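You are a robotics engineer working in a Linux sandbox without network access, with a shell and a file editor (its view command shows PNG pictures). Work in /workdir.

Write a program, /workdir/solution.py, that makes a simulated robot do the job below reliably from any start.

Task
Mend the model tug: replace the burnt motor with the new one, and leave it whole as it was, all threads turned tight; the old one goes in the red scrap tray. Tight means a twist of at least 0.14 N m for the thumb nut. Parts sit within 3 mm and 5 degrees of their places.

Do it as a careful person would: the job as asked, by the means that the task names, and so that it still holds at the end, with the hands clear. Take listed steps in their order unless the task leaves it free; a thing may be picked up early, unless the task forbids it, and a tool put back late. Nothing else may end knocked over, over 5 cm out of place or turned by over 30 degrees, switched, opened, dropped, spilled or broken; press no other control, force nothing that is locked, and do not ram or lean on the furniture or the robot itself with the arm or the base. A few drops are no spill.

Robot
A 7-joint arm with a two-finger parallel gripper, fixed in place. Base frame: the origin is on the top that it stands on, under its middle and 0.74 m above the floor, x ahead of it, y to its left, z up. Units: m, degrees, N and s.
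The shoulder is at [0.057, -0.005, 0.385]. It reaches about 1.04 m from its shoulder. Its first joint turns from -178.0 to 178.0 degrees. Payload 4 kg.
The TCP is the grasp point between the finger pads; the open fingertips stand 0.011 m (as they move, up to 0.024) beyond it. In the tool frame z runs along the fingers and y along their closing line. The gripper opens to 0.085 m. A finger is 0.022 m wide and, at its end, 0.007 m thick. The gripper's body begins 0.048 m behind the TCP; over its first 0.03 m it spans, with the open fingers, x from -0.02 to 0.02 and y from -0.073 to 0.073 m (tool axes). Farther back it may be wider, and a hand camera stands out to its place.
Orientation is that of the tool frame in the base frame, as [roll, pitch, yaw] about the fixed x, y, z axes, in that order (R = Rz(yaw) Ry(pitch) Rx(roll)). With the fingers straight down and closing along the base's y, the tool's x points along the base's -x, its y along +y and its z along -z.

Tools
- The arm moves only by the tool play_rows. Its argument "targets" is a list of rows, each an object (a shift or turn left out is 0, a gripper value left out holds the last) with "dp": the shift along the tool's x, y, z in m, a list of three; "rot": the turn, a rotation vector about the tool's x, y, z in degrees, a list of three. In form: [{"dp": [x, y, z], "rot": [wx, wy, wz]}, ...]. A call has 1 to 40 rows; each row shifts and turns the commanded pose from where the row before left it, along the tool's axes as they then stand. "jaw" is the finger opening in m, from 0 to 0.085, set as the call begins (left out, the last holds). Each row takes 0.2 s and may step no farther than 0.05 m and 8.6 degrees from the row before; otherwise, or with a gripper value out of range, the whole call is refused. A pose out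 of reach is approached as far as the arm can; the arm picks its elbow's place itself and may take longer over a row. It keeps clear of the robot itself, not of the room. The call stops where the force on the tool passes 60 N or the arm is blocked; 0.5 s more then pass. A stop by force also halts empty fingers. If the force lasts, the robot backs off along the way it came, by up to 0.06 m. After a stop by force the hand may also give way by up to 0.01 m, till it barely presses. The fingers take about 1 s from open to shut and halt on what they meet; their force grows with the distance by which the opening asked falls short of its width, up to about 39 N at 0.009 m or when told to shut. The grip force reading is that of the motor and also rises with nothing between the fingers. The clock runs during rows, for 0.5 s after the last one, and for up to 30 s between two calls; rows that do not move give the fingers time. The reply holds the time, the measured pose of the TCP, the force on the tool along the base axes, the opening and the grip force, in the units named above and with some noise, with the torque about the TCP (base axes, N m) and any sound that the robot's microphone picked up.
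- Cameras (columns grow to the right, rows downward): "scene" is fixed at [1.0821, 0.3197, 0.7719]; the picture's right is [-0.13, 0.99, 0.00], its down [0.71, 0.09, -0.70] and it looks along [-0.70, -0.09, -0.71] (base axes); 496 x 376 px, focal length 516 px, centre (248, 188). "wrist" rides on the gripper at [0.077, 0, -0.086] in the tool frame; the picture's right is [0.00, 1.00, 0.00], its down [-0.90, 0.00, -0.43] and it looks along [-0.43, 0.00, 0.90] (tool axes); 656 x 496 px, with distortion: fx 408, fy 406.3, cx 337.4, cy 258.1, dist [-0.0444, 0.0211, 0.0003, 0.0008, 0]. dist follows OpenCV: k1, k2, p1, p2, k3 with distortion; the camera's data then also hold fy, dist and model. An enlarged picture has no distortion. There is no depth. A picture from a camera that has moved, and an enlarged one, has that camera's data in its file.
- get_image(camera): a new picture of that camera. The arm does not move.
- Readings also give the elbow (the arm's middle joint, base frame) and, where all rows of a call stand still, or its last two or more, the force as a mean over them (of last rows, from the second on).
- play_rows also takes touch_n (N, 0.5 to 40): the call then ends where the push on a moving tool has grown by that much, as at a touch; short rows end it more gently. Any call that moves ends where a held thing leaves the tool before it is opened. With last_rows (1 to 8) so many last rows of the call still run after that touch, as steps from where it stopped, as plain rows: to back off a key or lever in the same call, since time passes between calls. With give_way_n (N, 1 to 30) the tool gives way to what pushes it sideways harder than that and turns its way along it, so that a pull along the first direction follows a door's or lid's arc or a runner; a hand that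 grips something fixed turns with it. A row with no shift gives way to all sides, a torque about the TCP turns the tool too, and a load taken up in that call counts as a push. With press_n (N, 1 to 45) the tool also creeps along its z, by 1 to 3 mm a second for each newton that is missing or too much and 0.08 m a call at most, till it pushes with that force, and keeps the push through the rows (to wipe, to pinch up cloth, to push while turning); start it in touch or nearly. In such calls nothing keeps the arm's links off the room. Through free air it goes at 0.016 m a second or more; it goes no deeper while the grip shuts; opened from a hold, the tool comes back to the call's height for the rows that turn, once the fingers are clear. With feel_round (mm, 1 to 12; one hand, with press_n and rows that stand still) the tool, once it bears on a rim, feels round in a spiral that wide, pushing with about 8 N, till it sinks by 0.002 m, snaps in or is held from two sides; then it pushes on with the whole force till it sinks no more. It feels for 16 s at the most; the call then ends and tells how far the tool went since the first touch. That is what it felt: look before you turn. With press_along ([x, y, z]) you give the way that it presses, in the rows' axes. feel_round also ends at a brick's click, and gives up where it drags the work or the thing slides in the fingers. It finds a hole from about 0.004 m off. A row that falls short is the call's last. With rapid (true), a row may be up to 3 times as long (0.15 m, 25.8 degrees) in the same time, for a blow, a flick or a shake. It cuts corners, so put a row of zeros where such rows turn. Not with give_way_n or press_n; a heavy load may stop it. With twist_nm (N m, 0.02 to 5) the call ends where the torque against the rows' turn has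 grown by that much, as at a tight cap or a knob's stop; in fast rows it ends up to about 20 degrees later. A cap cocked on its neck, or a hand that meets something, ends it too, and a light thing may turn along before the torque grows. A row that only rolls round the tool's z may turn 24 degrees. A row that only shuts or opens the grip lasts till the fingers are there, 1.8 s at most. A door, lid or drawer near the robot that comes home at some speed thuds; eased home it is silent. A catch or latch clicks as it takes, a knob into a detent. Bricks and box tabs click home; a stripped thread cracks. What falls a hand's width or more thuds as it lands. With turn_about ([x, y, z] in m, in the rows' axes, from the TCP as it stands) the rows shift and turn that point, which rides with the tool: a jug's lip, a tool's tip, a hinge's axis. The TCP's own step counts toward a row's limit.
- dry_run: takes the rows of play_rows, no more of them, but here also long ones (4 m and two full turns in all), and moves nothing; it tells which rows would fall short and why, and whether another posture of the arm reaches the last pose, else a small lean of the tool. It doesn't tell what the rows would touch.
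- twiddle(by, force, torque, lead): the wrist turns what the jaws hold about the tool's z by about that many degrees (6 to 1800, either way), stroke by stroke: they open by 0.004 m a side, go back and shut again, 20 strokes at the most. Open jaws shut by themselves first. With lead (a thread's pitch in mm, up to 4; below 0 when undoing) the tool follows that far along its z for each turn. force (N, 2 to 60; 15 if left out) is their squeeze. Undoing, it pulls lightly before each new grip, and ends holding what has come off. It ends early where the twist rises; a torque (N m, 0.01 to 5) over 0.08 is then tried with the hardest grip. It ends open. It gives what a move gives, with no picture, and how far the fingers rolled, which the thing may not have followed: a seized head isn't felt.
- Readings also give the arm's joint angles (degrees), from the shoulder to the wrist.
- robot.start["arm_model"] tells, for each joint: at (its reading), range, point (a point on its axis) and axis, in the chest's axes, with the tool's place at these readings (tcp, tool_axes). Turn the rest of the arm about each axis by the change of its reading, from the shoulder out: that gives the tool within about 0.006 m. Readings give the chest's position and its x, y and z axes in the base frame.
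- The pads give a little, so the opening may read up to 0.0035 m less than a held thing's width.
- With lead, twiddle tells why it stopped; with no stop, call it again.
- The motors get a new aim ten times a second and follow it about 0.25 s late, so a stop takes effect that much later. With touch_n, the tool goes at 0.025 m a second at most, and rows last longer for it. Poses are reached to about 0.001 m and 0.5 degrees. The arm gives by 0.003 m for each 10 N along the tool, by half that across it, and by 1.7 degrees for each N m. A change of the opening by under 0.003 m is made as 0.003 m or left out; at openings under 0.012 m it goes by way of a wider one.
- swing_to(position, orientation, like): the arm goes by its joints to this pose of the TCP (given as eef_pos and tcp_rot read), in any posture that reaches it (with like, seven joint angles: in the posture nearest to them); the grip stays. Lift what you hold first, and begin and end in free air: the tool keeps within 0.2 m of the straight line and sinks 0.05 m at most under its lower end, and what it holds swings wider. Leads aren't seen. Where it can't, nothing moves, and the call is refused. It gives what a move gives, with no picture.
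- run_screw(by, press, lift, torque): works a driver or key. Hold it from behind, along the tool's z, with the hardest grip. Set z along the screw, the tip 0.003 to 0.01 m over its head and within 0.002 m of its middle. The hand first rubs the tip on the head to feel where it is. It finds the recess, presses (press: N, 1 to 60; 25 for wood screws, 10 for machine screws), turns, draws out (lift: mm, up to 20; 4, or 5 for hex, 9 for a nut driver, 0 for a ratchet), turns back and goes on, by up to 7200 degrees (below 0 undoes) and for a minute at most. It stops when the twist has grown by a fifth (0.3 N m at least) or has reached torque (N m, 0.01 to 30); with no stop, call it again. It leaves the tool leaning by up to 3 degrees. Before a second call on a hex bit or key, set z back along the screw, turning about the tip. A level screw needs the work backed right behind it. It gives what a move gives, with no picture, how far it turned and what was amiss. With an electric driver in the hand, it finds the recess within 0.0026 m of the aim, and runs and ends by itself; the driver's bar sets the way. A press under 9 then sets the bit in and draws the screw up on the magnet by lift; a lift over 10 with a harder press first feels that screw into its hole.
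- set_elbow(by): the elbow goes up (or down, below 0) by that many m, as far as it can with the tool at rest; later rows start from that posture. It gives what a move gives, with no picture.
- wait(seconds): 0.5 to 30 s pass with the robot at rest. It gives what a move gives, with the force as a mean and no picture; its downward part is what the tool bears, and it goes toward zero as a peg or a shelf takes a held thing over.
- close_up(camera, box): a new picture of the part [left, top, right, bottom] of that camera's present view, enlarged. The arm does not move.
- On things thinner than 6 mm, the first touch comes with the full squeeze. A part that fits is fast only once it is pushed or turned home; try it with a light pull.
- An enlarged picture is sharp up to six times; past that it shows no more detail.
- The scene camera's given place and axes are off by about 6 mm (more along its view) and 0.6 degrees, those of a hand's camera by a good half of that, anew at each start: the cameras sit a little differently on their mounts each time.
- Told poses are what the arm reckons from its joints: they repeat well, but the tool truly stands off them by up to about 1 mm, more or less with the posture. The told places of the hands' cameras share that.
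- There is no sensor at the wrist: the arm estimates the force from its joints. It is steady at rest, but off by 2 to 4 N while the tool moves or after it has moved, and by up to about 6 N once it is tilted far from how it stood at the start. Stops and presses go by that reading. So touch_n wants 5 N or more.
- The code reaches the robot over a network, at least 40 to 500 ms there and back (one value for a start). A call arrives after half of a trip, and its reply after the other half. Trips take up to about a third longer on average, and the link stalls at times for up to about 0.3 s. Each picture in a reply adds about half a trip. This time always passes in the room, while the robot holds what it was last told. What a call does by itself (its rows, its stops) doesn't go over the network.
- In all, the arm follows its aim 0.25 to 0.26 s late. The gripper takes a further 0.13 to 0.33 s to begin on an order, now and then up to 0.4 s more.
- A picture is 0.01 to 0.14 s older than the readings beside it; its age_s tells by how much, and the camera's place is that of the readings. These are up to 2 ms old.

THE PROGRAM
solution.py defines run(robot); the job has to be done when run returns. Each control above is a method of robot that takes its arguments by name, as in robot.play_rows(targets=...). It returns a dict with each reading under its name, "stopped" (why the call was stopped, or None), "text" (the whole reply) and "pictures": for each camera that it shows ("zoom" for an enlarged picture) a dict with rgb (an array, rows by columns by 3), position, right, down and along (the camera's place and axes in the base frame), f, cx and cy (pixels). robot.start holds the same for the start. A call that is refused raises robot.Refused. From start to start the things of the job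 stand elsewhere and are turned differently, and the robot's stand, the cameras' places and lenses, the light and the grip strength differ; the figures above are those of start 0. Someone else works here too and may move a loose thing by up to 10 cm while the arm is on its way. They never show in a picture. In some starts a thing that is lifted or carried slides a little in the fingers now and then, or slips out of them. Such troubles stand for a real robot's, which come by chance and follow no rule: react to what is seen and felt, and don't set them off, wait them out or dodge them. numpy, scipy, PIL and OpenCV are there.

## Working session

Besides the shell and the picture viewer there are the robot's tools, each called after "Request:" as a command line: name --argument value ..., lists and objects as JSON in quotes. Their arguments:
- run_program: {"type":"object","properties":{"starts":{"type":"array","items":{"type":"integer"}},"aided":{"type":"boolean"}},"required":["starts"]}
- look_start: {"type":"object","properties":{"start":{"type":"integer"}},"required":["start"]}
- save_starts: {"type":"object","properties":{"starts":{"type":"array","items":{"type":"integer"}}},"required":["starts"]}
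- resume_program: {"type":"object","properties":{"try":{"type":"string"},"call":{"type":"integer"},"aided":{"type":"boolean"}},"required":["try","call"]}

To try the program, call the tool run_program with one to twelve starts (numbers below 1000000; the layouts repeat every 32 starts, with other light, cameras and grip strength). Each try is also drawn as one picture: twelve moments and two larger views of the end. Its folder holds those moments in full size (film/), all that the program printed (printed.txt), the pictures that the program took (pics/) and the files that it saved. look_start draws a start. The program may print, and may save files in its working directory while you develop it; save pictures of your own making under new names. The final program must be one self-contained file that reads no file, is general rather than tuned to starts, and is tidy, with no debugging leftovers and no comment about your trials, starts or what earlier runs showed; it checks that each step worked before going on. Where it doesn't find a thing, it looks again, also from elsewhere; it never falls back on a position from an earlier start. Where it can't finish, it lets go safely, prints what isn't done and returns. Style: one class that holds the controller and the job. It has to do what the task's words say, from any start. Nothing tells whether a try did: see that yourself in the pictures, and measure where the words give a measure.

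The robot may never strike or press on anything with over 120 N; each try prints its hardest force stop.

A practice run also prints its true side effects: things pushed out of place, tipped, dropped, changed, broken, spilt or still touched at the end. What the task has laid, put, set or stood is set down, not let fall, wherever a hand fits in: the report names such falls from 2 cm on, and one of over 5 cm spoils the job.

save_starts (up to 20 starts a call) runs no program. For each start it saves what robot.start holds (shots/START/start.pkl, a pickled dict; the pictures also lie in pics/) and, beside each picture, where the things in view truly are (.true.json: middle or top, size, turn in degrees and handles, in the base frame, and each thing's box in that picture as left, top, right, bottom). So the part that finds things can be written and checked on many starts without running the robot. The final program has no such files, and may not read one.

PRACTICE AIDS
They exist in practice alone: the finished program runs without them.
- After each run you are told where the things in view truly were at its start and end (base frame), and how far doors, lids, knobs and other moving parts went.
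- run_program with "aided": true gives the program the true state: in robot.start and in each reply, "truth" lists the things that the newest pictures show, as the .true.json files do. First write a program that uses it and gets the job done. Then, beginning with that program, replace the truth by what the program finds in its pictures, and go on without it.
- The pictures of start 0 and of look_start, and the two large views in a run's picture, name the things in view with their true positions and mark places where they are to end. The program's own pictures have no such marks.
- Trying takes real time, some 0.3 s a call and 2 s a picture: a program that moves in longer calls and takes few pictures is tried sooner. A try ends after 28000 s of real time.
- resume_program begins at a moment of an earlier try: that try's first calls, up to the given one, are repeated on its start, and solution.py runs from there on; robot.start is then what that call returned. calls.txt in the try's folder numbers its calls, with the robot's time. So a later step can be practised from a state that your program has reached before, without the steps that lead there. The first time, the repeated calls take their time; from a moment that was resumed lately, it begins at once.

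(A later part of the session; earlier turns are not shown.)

```bash
cd /workdir && sed -n 1280,1660p solution.py
```

```text
                    return
                elif not self.drag(name):
                    clearings += 1
                    if clearings > 3:
                        break
                    self.make_way(name)
                failures = 0
            except InterruptedError as mishap:
                failures = failures + 1 if self.held else 0
                print(f"Trying again: {mishap}.")
        raise RuntimeError(f"the {name} would not go to its place")

    def is_at(self, name, where):
        at = self.world[name]
        if where == "tray":
            inside = carry(inverse(self.world["tray"]) @ at, PARTS[name].form.outer)
            return (abs(inside[:, :2]) < (0.058, 0.043)).all() and inside[:, 2].min() < TRAY_FLOOR + 0.004
        if where == "aside":
            berthed = name in DECK_BERTHS and distance(at, self.world["hull"] @ DECK_BERTHS[name]) < 0.012
            return tipped(name, at) < 3 and (berthed or height_range(name, at)[0] < MAT_TOP + 0.002)
        if where == "apart":
            return all(gap(PARTS[name].form, at, PARTS[other].form, place, 0.04) >= 0.04
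                       for other, place in self.obstacles(name).items() if PARTS[other].pinches)
        if name in STUDS:
            return self.on_stud(name)
        off, angle = mismatch(name, at, self.seat_of(name))
        return off < 2.2 * MM and angle < 3.5

    def on_stud(self, name):
        if name not in STUDS:
            return False
        at = inverse(self.seat_of(name)) @ self.world[name]
        return np.linalg.norm(at[:2, 3]) < 3 * MM and abs(at[2, 3] - THREAD / 2) < THREAD and lean(at) < 15

    def seat_of(self, name):
        parent, seat = SEATS[name]
        return self.world[parent] @ seat

    def places(self, name, at, where):
        """Where a thing may be put from a pose: (cost, the thing that it is put on or None, pose on that)."""
        thing = PARTS[name]
        ways = [turn @ rest for rest in thing.rests if round(lean(rest)) % 90 == 0 for turn in ROUND]
        if where == "seat":
            parent, seat = SEATS[name]
            return [(0, parent, raised(seat, THREAD * (name in STUDS)) @ twin) for twin in thing.twins]
        if where == "tray":
            return [(abs(x) + tipped(name, way) / 2, "tray", resting(thing.form, pose(x * MM) @ way, TRAY_FLOOR))
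                    for way in ways for x in (0, -15, 15) if abs(way[2, 0]) < 0.5]
        if where == "aside" and name in DECK_BERTHS and at[2, 3] > DECK_TOP:
            return [(0, "hull", DECK_BERTHS[name] @ twin) for twin in thing.twins]
        steepest = {"aside": 1, "apart": 1, "more upright": tipped(name, at) - 40, "mat": 181}[where]
        ways = [way for way in ways if tipped(name, way) < steepest]
        spots = free_spots(name, at, ways, self.obstacles(name), self.board, self.bare)
        return [(cost, None, spot) for cost, spot in spots]

    def plan(self, name, where):
        """The easiest move that the arm can make: (grip, the thing to put it on, pose on that), or None.

        It leads to the goal, or else to a spot on the mat with a way on; what is held may go to any spot.
        """
        self.unwind()
        ways_on = [(where, None), ("more upright", where), ("mat", where)]
        for goals in ways_on * bool(where) + [("mat", None)] * bool(self.held):
            move = self.easiest_move(name, self.things()[name], self.held and self.grip(), *goals, ask_arm=True)
            if move:
                return move
        if self.held:
            raise RuntimeError(f"there is no room to set the {name} down")
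        return None

    def easiest_move(self, name, at, hold, where, then=None, ask_arm=False):
        """The easiest move for which the hand has room, from a pose and any grip or a given hold, or None.

        If a later goal is named, the thing has to get on to that from its place, or at least be set more upright.
        """
        places = self.places(name, at, where)
        grips = [hold] if hold else grips_for(name, at) if places else []
        if not (places and grips):
            return None
        poses = np.array([self.placed(parent, place) for _, parent, place in places])
        starts = np.array([at @ grip.at for grip in grips])
        ends = poses[:, None] @ np.array([inverse(grip.twin) @ grip.at for grip in grips])
        rolls = self.roll_now() if hold else last_joint(starts)
        costs, drops = placing_costs(name, poses, grips, ends, rolls, where == "seat", self.board)
        costs += np.add.outer([cost for cost, *_ in places], [grip.cost for grip in grips])
        costs += 0 if hold else strain(starts, 66, self.board) + self.aversion(starts)
        can_pick = cache(lambda index: hold or self.access(name, at, grips[index], slanting=True))
        can_stay = cache(lambda goal: where == "seat" or self.fits(name, poses[goal]))
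        leads_on = cache(lambda goal: not then or any(self.easiest_move(name, poses[goal], None, later)
                                                      for later in (then, "more upright")))
        left, dead_ends, refusals = np.isfinite(costs), np.zeros(len(poses), bool), 0
        pairs = (divmod(flat, len(grips)) for flat in np.argsort(costs, None)[:left.sum()])
        for goal, index in islice(((goal, index) for goal, index in pairs
                                   if left[goal, index] and can_pick(index) and can_stay(goal)), 2000):
            grip, (_, parent, place) = grips[index], places[goal]
            if refusals > 25 or not self.access(name, poses[goal] @ inverse(grip.twin), grip, drops[goal, index]):
                continue
            if not leads_on(goal):
                dead_ends[goal], same_face = True, poses[:, 2, :3] @ poses[goal, 2, :3] > 0.9
                left[dead_ends | same_face & (dead_ends[same_face].sum() >= 40)] = False
            elif not ask_arm or self.reaches([starts[index]] * (not hold) + [ends[goal, index]]):
                return grip, parent, place @ inverse(grip.twin)
            else:
                end_too_far = hold or self.reaches([starts[index]])
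                left &= ~(alike(ends, ends[goal, index]) if end_too_far else alike(starts, starts[index]))
                refusals += 1
        return None

    def grip(self):
        return SimpleNamespace(at=inverse(self.load[self.held]), twin=np.eye(4), width=self.width, cost=0.0)

    def placed(self, parent, place):
        return self.world[parent] @ place if parent else place

    def aversion(self, tools):
        """Extra cost of grips like those that have failed."""
        failures = sum(alike(tools, other) for other in self.shunned)
        return np.where(failures < 3, 15 * failures, np.inf)

    def access(self, name, at, grip, drop=0.0, slanting=False):
        """How the hand gets to a thing at a pose and away: (its opening, the way out), or None.

        The way out is straight up or else, if it may be slanting, back along the fingers or flatter still.
        """
        others = self.obstacles(name)
        things = others | {other: at @ place for other, place in self.group(name).items()}
        tool = raised(at @ grip.at, drop)
        if not self.has_room([(hand_shapes(round(grip.width / MM))[1], tool)], others, MM):
            return None
        for way in [UP] + [-tool[:3, 2], unit(-tool[:3, 2] * (1, 1, 0.3))] * slanting:
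            shifts = [way * share * RETREAT for share in (0, 0.15, 0.35, 0.65, 1)]
            shifts += [shifts[-1] + UP * height for height in (0.04, 0.08) if way is not UP]
            load = [(PARTS[name].form, shifted(at, shift)) for shift in shifts[2:]]
            if at[2, 3] > DECK_TOP or self.riders(name) or self.has_room(load, others, 2 * MM, wary=False):
                for opening in np.minimum(grip.width + np.array([0.016, 0.008]), 0.085):
                    hand = hand_shapes(round(opening / MM))[1]
                    if self.has_room([(hand, shifted(tool, shift)) for shift in shifts], things, MM):
                        return opening, way
        return None

    def fits(self, name, at):
        return self.has_room([(PARTS[name].form, raised(at, 3 * MM))], self.obstacles(name), 2 * MM, wary=False)

    def obstacles(self, name):
        """All that is in the way of a thing; what is missing may still be where it was."""
        things = self.world | {other: last @ place for last, group in self.missing.values()
                               for other, place in group.items()}
        return {other: at for other, at in things.items() if other not in self.group(name)}

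    def has_room(self, shapes, things, margin, wary=True):
        obstacles = [(PARTS[name].form, at) for name, at in things.items()] + self.fixtures + self.keep_out * wary
        return all(gap(*placed, *obstacle, margin) >= margin for placed in shapes for obstacle in obstacles)

    def reaches(self, tools):
        """Asks the arm whether it gets to some poses in turn, each from above."""
        path, joint = [self.aim], self.joint
        for tool in tools:
            path += between(path[-1], raised(tool, 0.08), joint, 6) + [tool, raised(tool, 0.08)]
            joint = last_joint(tool)
        try:
            return "would fall short" not in self.robot.dry_run(targets=rows_through(path))
        except self.robot.Refused:
            return False

    def pick(self, name, grip):
        """Grips a thing and draws it out of where it sits."""
        planned = self.world[name] @ grip.at
        opening, way = self.access(name, self.world[name], grip, slanting=True)
        hover = way * (self.headroom(name, planned, grip.width) if way is UP else RETREAT)
        self.shunned.append(planned)
        self.travel(shifted(planned, hover), opening)
        view = self.look()
        if name in self.riders("hull"):
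            self.follow("hull", view)
        self.follow(name, view)
        tool = self.world[name] @ grip.at
        if distance(tool, planned) > 4 * MM or turn_between(tool, planned) > 6:
            raise InterruptedError(f"the {name} has moved")
        self.align(shifted(tool, hover))
        if self.lower(tool, (10, 10), way=way) > 1.5 * MM:
            self.move([shifted(tool, hover)])
            self.lose(name)
            raise InterruptedError(f"the fingers met something beside the {name}")
        self.align(tool)
        self.set_jaw(0.0)
        if abs(self.opening - grip.width) > 5 * MM:
            self.set_jaw(opening)
            self.move([shifted(tool, hover)])
            self.lose(name)
            raise InterruptedError(f"the fingers did not close on the {name}")
        score, at = track(self.look(), name, self.world[name], self.world)
        if score > SURE:
            self.relocate(name, at)
        self.take_up(name)
        if self.lift(UP * 0.015 if way is UP else hover, 3 * MM, 14):
            self.lower(tool, (14,), way=way)
            self.let_go(opening)
            self.move([shifted(tool, hover)])
            raise InterruptedError(f"the {name} does not come up")
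        self.shunned.pop()

    def put(self, name, parent, place):
        """Lines the held thing up, sets it down by feel, lets go and sees where it stands."""
        seated = parent == SEATS[name][0] and distance(place, SEATS[name][1]) < 0.01
        stations = np.multiply(STATIONS[name] if seated else (25,), MM)

        def tool(height):
            return raised(self.placed(parent, place), height) @ inverse(self.load[name])

        self.travel(tool(stations[0]))
        for height in stations:
            if self.lower(tool(height), (8, 8)) > 2 * MM:
                raise InterruptedError(f"the {name} met something on its way in")
            view = self.look()
            if parent and in_sight(view, parent, self.things()) > 0.2:
                self.follow(parent, view)
            if not self.follow_load(view) and seated:
                raise InterruptedError(f"the {name} can't be made out between the fingers")
            self.align(tool(height), 3 if seated else 1)
        floor = height_range(name, self.placed(parent, place))[0]
        drop = max(0.0, floor - lowest_tip(tool(0), self.width))
        short = self.lower(tool(drop), (8, 20) if seated else (7, 7), 0.004)
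        if short > (1.8 if seated else 5) * MM:
            self.bare &= np.linalg.norm(carry(self.board, CELLS) - tool(0)[:3, 3], axis=-1) > 0.05
            raise InterruptedError(f"the {name} stops {short / MM:.0f} mm short of its place")
        access = self.access(name, self.placed(parent, place), self.grip(), drop + MM)
        self.let_go(access[0] if access else self.width + 0.008)
        self.relocate(name, self.placed(parent, place))
        self.fly([raised(self.aim, self.headroom(name, self.aim, self.width))])
        view = self.look()
        if parent:
            self.follow(parent, view)
        for other in self.group(name):
            self.follow(other, view)
        if not (parent or self.riders(name)):
            self.relocate(name, right_way_round([view], name, self.world[name], self.world))

    def drag(self, name):
        """Draws a thing that can't be gripped into the open, under the shut fingertips; tells if there was a way."""
        tool, shift = self.plan_drag(name)
        if tool is None:
            return False
        self.travel(raised(tool, RETREAT), 0.0)
        self.relocate(name, shifted(self.world[name], shift))
        self.lose(name)
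        if self.lower(tool, (8, 8), 0.004) < 3 * MM:
            self.move([raised(self.aim, -3 * MM)])
            self.move([shifted(self.aim, shift)], 0.004)
        self.fly([raised(self.aim, RETREAT)])
        return True

    def plan_drag(self, name):
        """Where to press on a thing, and the shift along its level that gives it the most room."""
        form, at, others = PARTS[name].form, self.world[name], self.obstacles(name)
        shapes = [(PARTS[other].form, place) for other, place in others.items()] + self.fixtures + self.keep_out
        low, propped = height_range(name, at)[0], laid_flat(name, at)[1] > 5
        sliding = resting(form, at, max(low, MAT_TOP * propped))

        def room(shift):
            return min(gap(form, shifted(at, shift + UP * 0.05), *placed, 0.04) for placed in shapes)

        shifts = [length * pose(yaw=yaw)[:3, 0] for length, yaw in product((0.035, 0.07), range(0, 360, 20))]
        shifts = [shift for shift in shifts if room(shift) > room(0)
                  and borne(others, name, at[:3, 3] + shift, low - MM, MM)
                  and all(self.fits(name, shifted(sliding, shift * share)) for share in (0.25, 0.5, 0.75, 1))]
        shifts.sort(key=lambda shift: 0.2 * abs(carry(inverse(self.board), at[:3, 3] + shift)[1]) - room(shift))
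        for shift, tool in product(shifts[:6], presses_for(name, at, self.board)):
            hands = [(hand_shapes(0)[1], shifted(tool, shift * k / 4 + UP * rise))
                     for k in range(5) for rise in (0, 0.03, RETREAT)]
            end = shifted(tool, shift)
            if (strain(end, 66, self.board) < np.inf and self.has_room(hands, others, 2 * MM)
                    and self.reaches([tool, end])):
                return tool, shift
        return None, None

    def make_way(self, name):
        """Gives the hand more room round a thing that it can't get at, and has it sought anew from another side."""
        for other in ("deckhouse", "clamp"):
            if other != name and other in self.world and self.is_at(other, "aside"):
                self.bring(other, "apart")
        self.keep_out[0] = LEAFLET, self.board @ pose(y=0.02)
        self.sides = self.sides[1:] + self.sides[:1]
        self.lose(name)

    def headroom(self, name, tool, width):
        """How far a tool has to rise for its fingers to be well above a thing."""
        top = max(height_range(other, self.world[other])[1] for other in self.group(name))
        return max(0.035, top + 0.015 - lowest_tip(tool, width))

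    def take_up(self, name):
        self.load = {other: inverse(self.tool) @ self.world.pop(other) for other in self.group(name)}
        self.held, self.width = name, self.opening

    def let_go(self, opening):
        self.world, self.held, self.load = self.things(), None, {}
        self.set_jaw(min(opening, 0.085))

    # ------------------------------------------------------------ the nuts

    def over_nut(self, name, height, yaw):
        """The tool's pose for turning a nut that stands so high on its stud.

        The light hull creeps along with the fingers, so they aim a little towards where it first stood.
        """
        x, y, z = self.seat_of(name)[:3, 3]
        back = np.clip((self.board @ SEATS[name][1])[:2, 3] - (x, y), -0.4 * MM, 0.4 * MM)
        return pose(*back + (x, y), z + height - 2 * MM + tip_reach(NUT_WIDTH), roll=180, yaw=yaw)

    def see_nut(self, name):
        """Measures the hull anew, and how far up its stud a nut stands."""
        view = self.look()
        self.follow("hull", view)
        score, at = best(refit([view], name, raised(self.seat_of(name), z * MM), self.world, (0.2, 0.2, 2, 0, 0, 0))
                         for z in (0, 2, 4, 6))
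        if score < SURE:
            self.lose(name)
            raise InterruptedError(f"the {name} is not on its stud")
        self.world[name] = at
        return at[2, 3] - self.seat_of(name)[2, 3]

    def straddle_nut(self, name):
        """Brings the open fingers down round a nut; returns how far up its stud it stands."""
        self.unwind()
        yaw = bearing(self.seat_of(name)[:3, 3] - SHOULDER) + np.clip(self.roll_now(), -120, 120)
        self.travel(self.over_nut(name, 0.035, yaw), NUT_OPENING)
        height = self.see_nut(name)
        self.align(self.over_nut(name, 0.035, yaw), 1)
        if self.lower(self.over_nut(name, height, yaw), (10, 10)) > 2 * MM:
            raise InterruptedError(f"the fingers met something beside the {name}")
        return height

    def grip_nut(self, name, height, joint, press):
        """Winds the open hand to an angle of the last joint, shuts it on a nut and bears down with press (N).

        Returns the nut's height, as reckoned from the turns so far unless the picture tells otherwise.
        """
        self.roll(self.joint - joint)
        seen = self.see_nut(name)
        height = np.clip(height, seen - 0.7 * MM, seen + 0.7 * MM)
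        self.align(self.over_nut(name, height, twist(self.aim)), 2)
        self.set_jaw(0.0)
        if abs(self.opening - NUT_WIDTH) > 2.5 * MM:
            self.set_jaw(NUT_OPENING)
            raise InterruptedError(f"the fingers did not close on the {name}")
        if press:
            self.move([raised(self.aim, -0.3 * MM * press)])
        return height

    def release_nut(self, press):
        if press:
            self.move([raised(self.aim, 0.3 * MM * press)], jaw=NUT_OPENING)
        self.set_jaw(NUT_OPENING)

    def pull_nut(self, name):
        """Tries the gripped nut with a light pull: holds it if it comes off, else lets it go; tells which."""
        start = self.tool
        self.take_up(name)
        if self.lift(UP * 0.008, 0.5 * MM, 7):
            self.lower(start, (10,))
            self.let_go(NUT_OPENING)
        return bool(self.held)

    def unscrew(self, name):
        """Turns a nut off its stud and ends holding it."""
        height = self.straddle_nut(name)
        height = height if height > MM else 0.0
        for _ in range(14):
            press = 10 if height < 0.5 * MM else 0
            height = self.grip_nut(name, height, -STROKE / 2, press) + STROKE / 360 * PITCH
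            self.roll(-STROKE, PITCH)
            self.world[name] = raised(self.seat_of(name), min(height, THREAD))
            if height > THREAD + 0.1 * MM and self.pull_nut(name):
                return
            self.release_nut(press)
        raise RuntimeError(f"the {name} does not come off")

    def screw_on(self, name):
        """Sets a nut on its stud and runs it down till it is nearly home."""
        self.bring(name, "seat")
        height = self.straddle_nut(name)
        height = THREAD if height > THREAD - MM else height
```

```bash
cd /workdir && sed -n 1660,2010p solution.py
```

```text
        height = THREAD if height > THREAD - MM else height
        if height < THREAD / 2:
            self.grip_nut(name, height, self.joint, 0)
            if self.pull_nut(name):
                self.put(name, *self.plan(name, None)[1:])
                self.lose(name)
                raise InterruptedError(f"the {name} slid down its stud without taking the thread")
        for _ in range(11):
            if height < 0.5 * MM:
                return
            height = self.grip_nut(name, height, STROKE / 2, 5)
            angle = np.clip(45 * ((height - 0.2 * MM) / PITCH * 8 // 1), 0, STROKE)
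            self.roll(angle, PITCH)
            height -= angle / 360 * PITCH
            self.release_nut(5)
        self.bring(name, "aside")
        raise InterruptedError(f"the {name} does not take the thread")

    def tighten_nuts(self):
        """Tightens the nuts by turns till one is found tight already, since the clamp rocks on the motor."""
        for visit, name in enumerate(["aft nut", "fore nut"] * 4):
            if self.tighten(name) < 90 and visit > 1:
                return
        raise RuntimeError("the nuts don't stay tight")

    def tighten(self, name):
        """Turns a nut in small steps till its corners prise the fingers apart; returns the angle.

        Against the full grip that takes some 0.3 N m, once the fingers lie on the nut's narrowest width.
        """
        height = self.straddle_nut(name)
        for stroke in range(4):
            self.grip_nut(name, height, STROKE / 2, 10)
            openings = [self.opening]
            for angle in range(13, STROKE, 13):
                self.roll(13, PITCH)
                openings.append(self.opening)
                low = np.flatnonzero(np.less(openings, min(openings) + 0.2 * MM))[-1]
                bedded = max(openings[:low + 1]) - openings[low] > 0.6 * MM
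                if self.opening - openings[low] > (0.6 if bedded else 1.2) * MM:
                    self.release_nut(10)
                    return stroke * STROKE + angle
            self.release_nut(10)
        raise RuntimeError(f"the {name} turns without getting tight")

    # ------------------------------------------------------------ knowing where things are

    def things(self):
        return self.world | {name: self.tool @ at for name, at in self.load.items()}

    def riders(self, name):
        """The things that stand on the hull or the deckhouse, and so move along with it."""
        things, (length, beam, low, high) = self.things(), DECKS.get(name, (0, 0, 0, 0))
        aboard = {other: (inverse(things[name]) @ things[other])[:3, 3]
                  for other in (self.load if name == self.held else self.world)}
        return [other for other, (x, y, z) in aboard.items() if abs(x) < length and abs(y) < beam and low < z < high]

    def group(self, name):
        """A thing and its riders, with their poses in its frame."""
        things = self.things()
        return {other: inverse(things[name]) @ things[other] for other in [name] + self.riders(name)}

    def relocate(self, name, at):
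        self.world.update({other: at @ place for other, place in self.group(name).items()})

    def lose(self, name):
        group = self.group(name)
        self.missing[name] = (self.world[name], group)
        for other in group:
            del self.world[other]

    def look(self, camera="wrist"):
        view = develop(self.note(self.robot.get_image(camera=camera))["pictures"][camera], self.tool)
        if camera == "wrist":
            view.at = view.told @ self.mount
            fingers = hand_shapes(round(self.opening / MM))[0]
            view.screens = [(fingers, self.tool, 1.5 * MM), (ROBOT_STAND, np.eye(4), 0)]
        return view

    def look_at(self, point, away, joint):
        """A view of a point from about so far away, with the last joint near an angle."""
        self.unwind()
        yaw = bearing(point - SHOULDER)
        tools = np.array([pose(*point, 0, tilt, yaw) @ pose(roll=180, yaw=joint + more) @ pose(z=-away - back)
                          for tilt, more, back in product(range(-30, 51, 10), range(-180, 180, 30), (0, 0.04, 0.08))])
        shapes = blockers(self.world, None) + [(ROBOT_STAND, np.eye(4), 0.015)]
        blind = [any(hidden(point[None], carry(tool, HAND_CAMERA), *placed)[0] for placed in shapes) for tool in tools]
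        costs = (strain(tools, 55, self.board) + 0.4 * abs(wrap(last_joint(tools) - joint)) + 80 * np.array(blind)
                 + 500 * np.linalg.norm(tools[:, :3, 3] - point, axis=1))
        for index in np.argsort(costs)[:40]:
            if self.has_room([(hand_shapes(85)[1], tools[index])], self.world, 0.015) and self.reaches([tools[index]]):
                with suppress(InterruptedError):
                    self.travel(tools[index], 0.085)
                break
        return self.look()

    def follow(self, name, view):
        """Measures anew a thing that should be about where it was; a glimpse will do for an unmoved hull or tray."""
        score, at = track(view, name, self.world[name], self.things())
        unmoved = not PARTS[name].pinches and distance(at, self.world[name]) < 1.5 * MM
        if score < SURE - 0.15 * unmoved:
            self.lose(name)
            raise InterruptedError(f"the {name} is not where it was")
        self.relocate(name, boss_right([view], name, at, self.things()) if name in STUDS else at)

    def follow_load(self, view):
        score, at = track_held(view, self.held, self.tool @ self.load[self.held], self.things())
        if score > SURE - 0.05:
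            self.load = {other: inverse(self.tool) @ at @ place for other, place in self.group(self.held).items()}
        return score > SURE - 0.05

    def find_missing(self):
        for _ in range(12):
            if not self.missing:
                return
            self.locate(next(iter(self.missing)))
        raise RuntimeError("things keep going astray")

    def locate(self, name):
        """Seeks a thing where it last was, then farther and farther off, and makes sure of it from two sides."""
        last, group = self.missing[name]
        size = np.linalg.norm(PARTS[name].form.high)
        for joint in self.sides:
            unseen, mistakes = self.hiding_places(last), []
            while len(unseen):
                view = self.look_at(unseen[0], 0.2, joint)
                self.see_what_was_shoved(view)
                shapes = [(form, at, 0.008) for form, at, _ in blockers(self.world, name) + view.screens]
                unseen = unseen[1:][~unblocked(view, unseen[1:], shapes, 60)]
                score, guess = best(found for found in self.sightings([view], name, (BOARD, self.board), last)
                                    if all(distance(found[1], wrong) > 0.015 for wrong in mistakes))
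                if score < SURE - 0.05:
                    continue
                mistakes.append(guess)
                views = [self.look_at(guess[:3, 3], 0.06 + size, joint + turn) for turn in (50, -50)]
                area = PARTS[name].form, guess
                found = self.sightings(views, name, area, guess) + self.sightings(views[::-1], name, area)
                score, at = shake(views, name, *best(found), self.world)
                if score > SURE + 0.05:
                    at = right_way_round(views, name, at, self.world)
                    del self.missing[name]
                    self.world.update({other: at @ place for other, place in (group | {name: np.eye(4)}).items()})
                    return self.review(views, name)
        raise RuntimeError(f"the {name} is nowhere to be seen")

    def see_what_was_shoved(self, view):
        """Measures anew the loose things on the mat that a view shows well, since a falling thing may hit them."""
        for name, last in list(self.world.items()):
            on_mat = PARTS[name].pinches and height_range(name, last)[0] < MAT_TOP + 2 * MM
            if on_mat and in_sight(view, name, self.world) > 0.3:
                score, at = track(view, name, last, self.world)
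                if score > SURE + 0.2 and distance(at, last) > 2 * MM:
                    self.relocate(name, at)

    def hiding_places(self, last):
        """Free points on and round the board, beginning with the one where a thing last was."""
        points = carry(self.board, SEARCH_GRID)
        for placed in [(ROBOT_STAND, np.eye(4))] + [(PARTS[name].form, at) for name, at in self.world.items()]:
            points = points[clearance(points, *placed) > 0.008]
        first = at_height(last, np.clip(last[2, 3], 0.02, 0.08))[:3, 3]
        return np.r_[[first], points[np.argsort(np.linalg.norm(points - first, axis=1))]]

    def sightings(self, views, name, area, near=None):
        """Where a thing may be in some views: anywhere, fallen from a pose, or on its seat."""
        found = seek(views, name, self.world, area)
        if near is not None and PARTS[name].pinches:
            found.append(fallen(views, name, near, self.world))
        found = [(score, at) for score, at in found
                 if distance(at, self.board) < 0.55 and not buried(name, at, self.fixtures)]
        if name in SEATS and SEATS[name][0] in self.world and self.seat_is_free(name):
            found.append(refit(views, name, self.seat_of(name), self.world, IN_PLACE))
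        _, group = self.missing.get(name, (None, {}))
        return found + [with_riders(views, name, at, group, self.world)
                        for _, at in found if len(group) > 1 and lean(at) < 20]

    def seat_is_free(self, name):
        """Tells that no other thing of its kind sits in a thing's seat."""
        kind = name.split()[-1]
        return all(distance(at, self.seat_of(name)) > 0.004 for other, at in self.world.items() if other.endswith(kind))

    def review(self, views, found):
        """Checks the other things that some views should show."""
        for name in list(self.world):
            if name in self.world and name != found:
                view = max(views, key=lambda view: in_sight(view, name, self.world))
                if in_sight(view, name, self.world) > 0.5:
                    score, at = track(view, name, self.world[name], self.world)
                    if score < SURE - 0.05:
                        self.lose(name)
                    elif distance(at, self.world[name]) > 2 * MM:
                        self.relocate(name, at)

    # ------------------------------------------------------------ moving

    def note(self, reply):
        if "eef_pos" in reply:
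            self.reply = reply
            self.tool = pose(*reply["eef_pos"], *reply["tcp_rot"])
            self.opening, self.joint = reply["opening"], reply["joint angles"][6]
        return reply

    def play(self, rows, end, **options):
        """Plays rows that lead to a pose; tells whether a touch or twist that was watched for ended them."""
        for first in range(0, len(rows), 40):
            reply = self.note(self.robot.play_rows(targets=rows[first:first + 40], **options))
            stop, short = reply["stopped"], any(key.startswith("out of reach") for key in reply)
            if stop or short:
                break
        astray = distance(self.tool, end) > 0.008 or turn_between(self.tool, end) > 5
        if astray and not (stop or short):
            self.swing(self.tool, reply["joint angles"])
        self.aim = self.tool if stop or short or astray else end
        self.cramped |= astray and not stop
        if self.held and (self.opening < self.width - 0.004 or "left the tool" in (stop or "")):
            name = self.held
            self.let_go(self.width + 0.016)
            self.lose(name)
            self.note(self.robot.wait(seconds=1.5))
            raise InterruptedError(f"the {name} slipped out of the fingers")
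        if stop and options.keys() & {"touch_n", "twist_nm"}:
            return True
        if stop or astray:
            raise InterruptedError(stop or "the arm did not get there")
        return False

    def move(self, path, step=STRIDE, **options):
        return self.play(rows_through(in_steps(self.aim, path, step, 8.0)), path[-1], **options)

    def roll_now(self):
        """The tool's roll as last_joint reckons it, on the side to which the last joint is wound."""
        return self.joint + wrap(last_joint(self.tool) - self.joint)

    def roll(self, angle, pitch=0.0, **options):
        """Turns the tool about its axis, following a thread of this pitch."""
        count, sink = int(abs(angle) / 24) + 1, pitch * angle / 360
        return self.play([{"dp": [0, 0, float(sink / count)], "rot": [0, 0, float(angle / count)]}] * count,
                         self.aim @ pose(z=sink, yaw=angle), **options)

    def set_jaw(self, opening):
        self.play([{}], self.aim, jaw=float(opening))

    def travel(self, target, opening=None):
        """Goes straight up, across no higher than it takes to clear everything, and straight down.

        The fingers are set to the opening only once they are clear.
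        """
        jaw = {} if opening is None else {"jaw": float(opening)}
        turn = abs(last_joint(target) - self.joint) + turn_between(self.aim, target) / 4
        way = between(self.aim, target, self.joint, int(max(distance(self.aim, target) / 0.03, turn / 15)) + 1)
        shapes = [(hand_shapes(round(width / MM))[1], np.eye(4)) for width in (self.opening, *jaw.values())]
        shapes += [(PARTS[name].form, at) for name, at in self.load.items()]
        level = max(self.aim[2, 3], target[2, 3], 0.2 * bool(self.missing))
        for tool in way:
            level = next((z for z in np.arange(level, 0.28, 0.005) if self.has_room(
                [(form, at_height(tool, z) @ at) for form, at in shapes], self.world, 0.012)), level)
        if level > self.aim[2, 3] + MM:
            self.fly([at_height(self.aim, level)])
        self.fly([at_height(tool, level) for tool in way], **jaw)
        if jaw and abs(self.opening - opening) > 0.003:
            self.set_jaw(opening)
        if level > target[2, 3] + MM:
            self.fly([target])

    def fly(self, path, **options):
        """Moves through free air, with stops to raise the elbow before it swings out or comes near the furniture."""
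        steps = in_steps(self.aim, path, STRIDE, 8.0)[1:]
        while steps:
            swing, room = self.arm_outlook(steps)
            if swing.max() > ELBOW_SWING or room.min() < 0:
                self.note(self.robot.set_elbow(by=0.3))
                swing, room = self.arm_outlook(steps)
            fine = (swing[1:] < max(ELBOW_SWING, swing[1] + 0.05)) & (room[1:] > min(0, room[0] - 3 * MM))
            count = np.argmin(np.r_[fine, False])
            if not count:
                self.cramped = True
                raise InterruptedError("the arm has no room to go on")
            self.move(steps[:count], **options)
            steps = steps[count:]

    def arm_outlook(self, steps):
        """For now and for each step: how far the elbow is off its highest place, and what room the arm has."""
        elbows, wrists = forecast(self.robot.start["arm_model"], self.reply, [self.tool] + steps)
        links = np.r_[np.linspace(SHOULDER[None], elbows, 12), np.linspace(elbows, wrists, 12)]
        rooms = [clearance(links.reshape(-1, 3), *placed).reshape(len(links), -1).min(0) for placed in self.keep_out]
        return (np.linalg.norm(elbows - SHOULDER - high_elbow(wrists - SHOULDER), axis=1),
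                np.min(rooms + [elbows[:, 2] - 0.25], 0) - ARM_RADIUS)

    def swing(self, target, like):
        """Goes to a pose by the joints, into a posture like some angles; tells whether there was a way."""
        turn = Rotation.from_matrix(target[:3, :3]).as_euler("xyz", degrees=True)
        with suppress(self.robot.Refused):
            self.note(self.robot.swing_to(position=target[:3, 3].tolist(), orientation=turn.tolist(), like=like))
            self.aim = self.tool
            return True
        return False

    def pass_mast(self):
        """Brings the arm to the front of the robot's mast if its forearm lies behind it."""
        elbow, end = np.array(self.reply["elbow"]), wrist(self.tool)
        if bearing(end) > 90 and wrap(bearing(SHOULDER + end - elbow) - bearing(MAST - elbow)) > 0:
            for reach, height, like in ROUND_THE_MAST:
                if not self.swing(pose(*SHOULDER, yaw=like[0]) @ pose(reach, 0, height, 180, 0, like[6]), like):
                    raise InterruptedError("the arm finds no way past its mast")
            self.cramped = True

    def unwind(self):
        """Swings the arm into its plain posture, high over the tug, if it is cramped or its wrist has turned over."""
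        if self.cramped or abs(self.reply["joint angles"][4]) > 100:
            with suppress(InterruptedError):
                self.fly([at_height(self.aim, 0.4)])
            self.cramped = False
            heading = float(bearing(self.board[:3, 3] - SHOULDER))
            ahead = pose(*SHOULDER, yaw=heading)
            for tilt, yaw in product((0, 30, 55), (0, 60, -60)):
                home = ahead @ pose(0.44 + 0.0027 * tilt, 0, 0.015, 0, -tilt) @ pose(roll=180, yaw=yaw)
                if self.swing(home, [heading, 20, 0, 100, 0, 60 - tilt, yaw]):
                    return

    def align(self, target, times=3):
        """Steers by the measured pose till the tool stands at a target close by."""
        for _ in range(times):
            miss = target[:3, 3] - self.tool[:3, 3]
            if np.linalg.norm(miss * (1, 1, 0.5)) < 0.4 * MM and turn_between(target, self.tool) < 0.4:
                return
            self.aim = self.tool
            self.move([target], 0.01)

    def lower(self, target, forces, beyond=0.0, way=UP):
        """Sinks by feel as deep as a target, or a little beyond, pushing with each force in turn.

        It goes against the way out; returns how far is left.
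        """
        def left():
            return (self.tool - target)[:3, 3] @ way

        for force in forces:
            end = shifted(self.aim, -way * (left() + beyond))
            if left() < 1.2 * MM or not self.move([end], 0.003 if beyond else 0.005, touch_n=force):
                break
        return left()

    def lift(self, shift, step, force):
        """Draws the held thing out; tells whether it is held back."""
        return self.move([shifted(self.aim, shift)], step, touch_n=force)


def run(robot):
    TugMender(robot).run()
```

```bash
cd /workdir; ls runs/067_start1040; wc -l runs/067_start1040/calls.txt; sed -n 1,140p runs/067_start1040/calls.txt | cut -c1-170; ls runs/067_start1040/pics | head -60
```

```text
calls.txt
film
film.png
pics
printed.txt
solution.py
839 runs/067_start1040/calls.txt
1 0.0 s get_image
2 4.7 s play_rows
3 10.1 s play_rows
4 10.1 s get_image
5 17.5 s play_rows
6 18.8 s play_rows
7 18.9 s get_image
8 25.2 s play_rows
9 25.2 s get_image
10 28.6 s play_rows
11 28.7 s get_image
12 56.8 s dry_run
13 57.6 s play_rows
14 59.9 s play_rows
15 60.0 s get_image
16 64.8 s dry_run
17 67.4 s play_rows
18 68.5 s play_rows
19 68.6 s get_image
20 68.8 s dry_run
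21 69.8 s play_rows
22 73.5 s play_rows
23 74.5 s play_rows
24 74.6 s get_image
25 81.2 s dry_run
26 82.4 s play_rows
27 86.2 s play_rows
28 86.2 s get_image
29 97.0 s dry_run
30 100.0 s play_rows
31 101.6 s play_rows
32 101.6 s get_image
33 101.8 s dry_run
34 103.0 s play_rows
35 106.6 s play_rows
36 107.8 s play_rows
37 107.8 s get_image
38 125.1 s dry_run
39 126.3 s play_rows
40 130.1 s play_rows
41 130.1 s get_image
42 131.4 s play_rows
43 132.2 s play_rows
44 133.0 s play_rows
45 136.7 s play_rows
46 138.6 s play_rows
47 138.6 s get_image
48 140.4 s play_rows
49 141.4 s play_rows
50 143.2 s play_rows
51 144.3 s play_rows
52 144.4 s get_image
53 145.3 s play_rows
54 148.3 s play_rows
55 149.4 s play_rows
56 150.6 s play_rows
57 150.6 s get_image
58 151.9 s play_rows
59 153.7 s play_rows
60 153.7 s get_image
61 155.0 s play_rows
62 157.2 s play_rows
63 159.8 s play_rows
64 159.8 s get_image
65 161.0 s play_rows
66 161.8 s play_rows
67 163.1 s play_rows
68 163.9 s play_rows
69 169.1 s play_rows
70 170.4 s play_rows
71 171.1 s play_rows
72 175.5 s play_rows
73 175.6 s get_image
74 176.1 s dry_run
75 177.8 s play_rows
76 181.2 s play_rows
77 181.3 s get_image
78 184.3 s dry_run
79 186.5 s play_rows
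80 187.7 s play_rows
81 187.7 s get_image
82 187.8 s dry_run
83 188.6 s play_rows
84 193.2 s play_rows
85 193.9 s play_rows
86 194.0 s get_image
87 205.3 s play_rows
88 206.1 s play_rows
89 206.1 s get_image
90 207.4 s play_rows
91 209.3 s play_rows
92 212.2 s play_rows
93 212.3 s get_image
94 212.8 s dry_run
95 215.3 s set_elbow
96 217.0 s play_rows
97 222.8 s play_rows
98 222.9 s get_image
99 225.9 s dry_run
100 228.4 s play_rows
101 229.8 s play_rows
102 229.8 s get_image
103 229.9 s dry_run
104 230.7 s play_rows
105 234.5 s play_rows
106 235.2 s play_rows
107 235.3 s get_image
108 244.9 s dry_run
109 247.1 s play_rows
110 247.8 s play_rows
111 247.9 s get_image
112 249.2 s play_rows
113 249.9 s play_rows
114 250.7 s play_rows
115 252.6 s play_rows
116 253.4 s play_rows
117 254.1 s play_rows
118 254.9 s play_rows
119 256.2 s play_rows
120 256.3 s get_image
121 258.1 s play_rows
122 260.1 s play_rows
123 260.9 s play_rows
124 261.6 s play_rows
125 262.9 s play_rows
126 262.9 s get_image
127 264.2 s play_rows
128 266.4 s play_rows
129 269.2 s play_rows
130 269.2 s get_image
131 270.4 s play_rows
132 271.2 s play_rows
133 272.5 s play_rows
134 273.3 s play_rows
135 278.1 s play_rows
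136 279.4 s play_rows
137 280.1 s play_rows
138 284.2 s play_rows
139 284.3 s get_image
140 285.5 s play_rows
000_scene.json
000_scene.png
000_wrist.json
000_wrist.png
001_scene.json
001_scene.png
005_wrist.json
005_wrist.png
009_wrist.json
009_wrist.png
012_wrist.json
012_wrist.png
014_wrist.json
014_wrist.png
019_wrist.json
019_wrist.png
024_wrist.json
024_wrist.png
030_wrist.json
030_wrist.png
035_wrist.json
035_wrist.png
041_wrist.json
041_wrist.png
047_wrist.json
047_wrist.png
052_wrist.json
052_wrist.png
059_wrist.json
059_wrist.png
065_wrist.json
065_wrist.png
071_wrist.json
071_wrist.png
074_wrist.json
074_wrist.png
079_wrist.json
079_wrist.png
089_wrist.json
089_wrist.png
094_wrist.json
094_wrist.png
098_wrist.json
098_wrist.png
104_wrist.json
104_wrist.png
108_wrist.json
108_wrist.png
112_wrist.json
112_wrist.png
118_wrist.json
118_wrist.png
123_wrist.json
123_wrist.png
128_wrist.json
128_wrist.png
133_wrist.json
133_wrist.png
142_wrist.json
142_wrist.png
```

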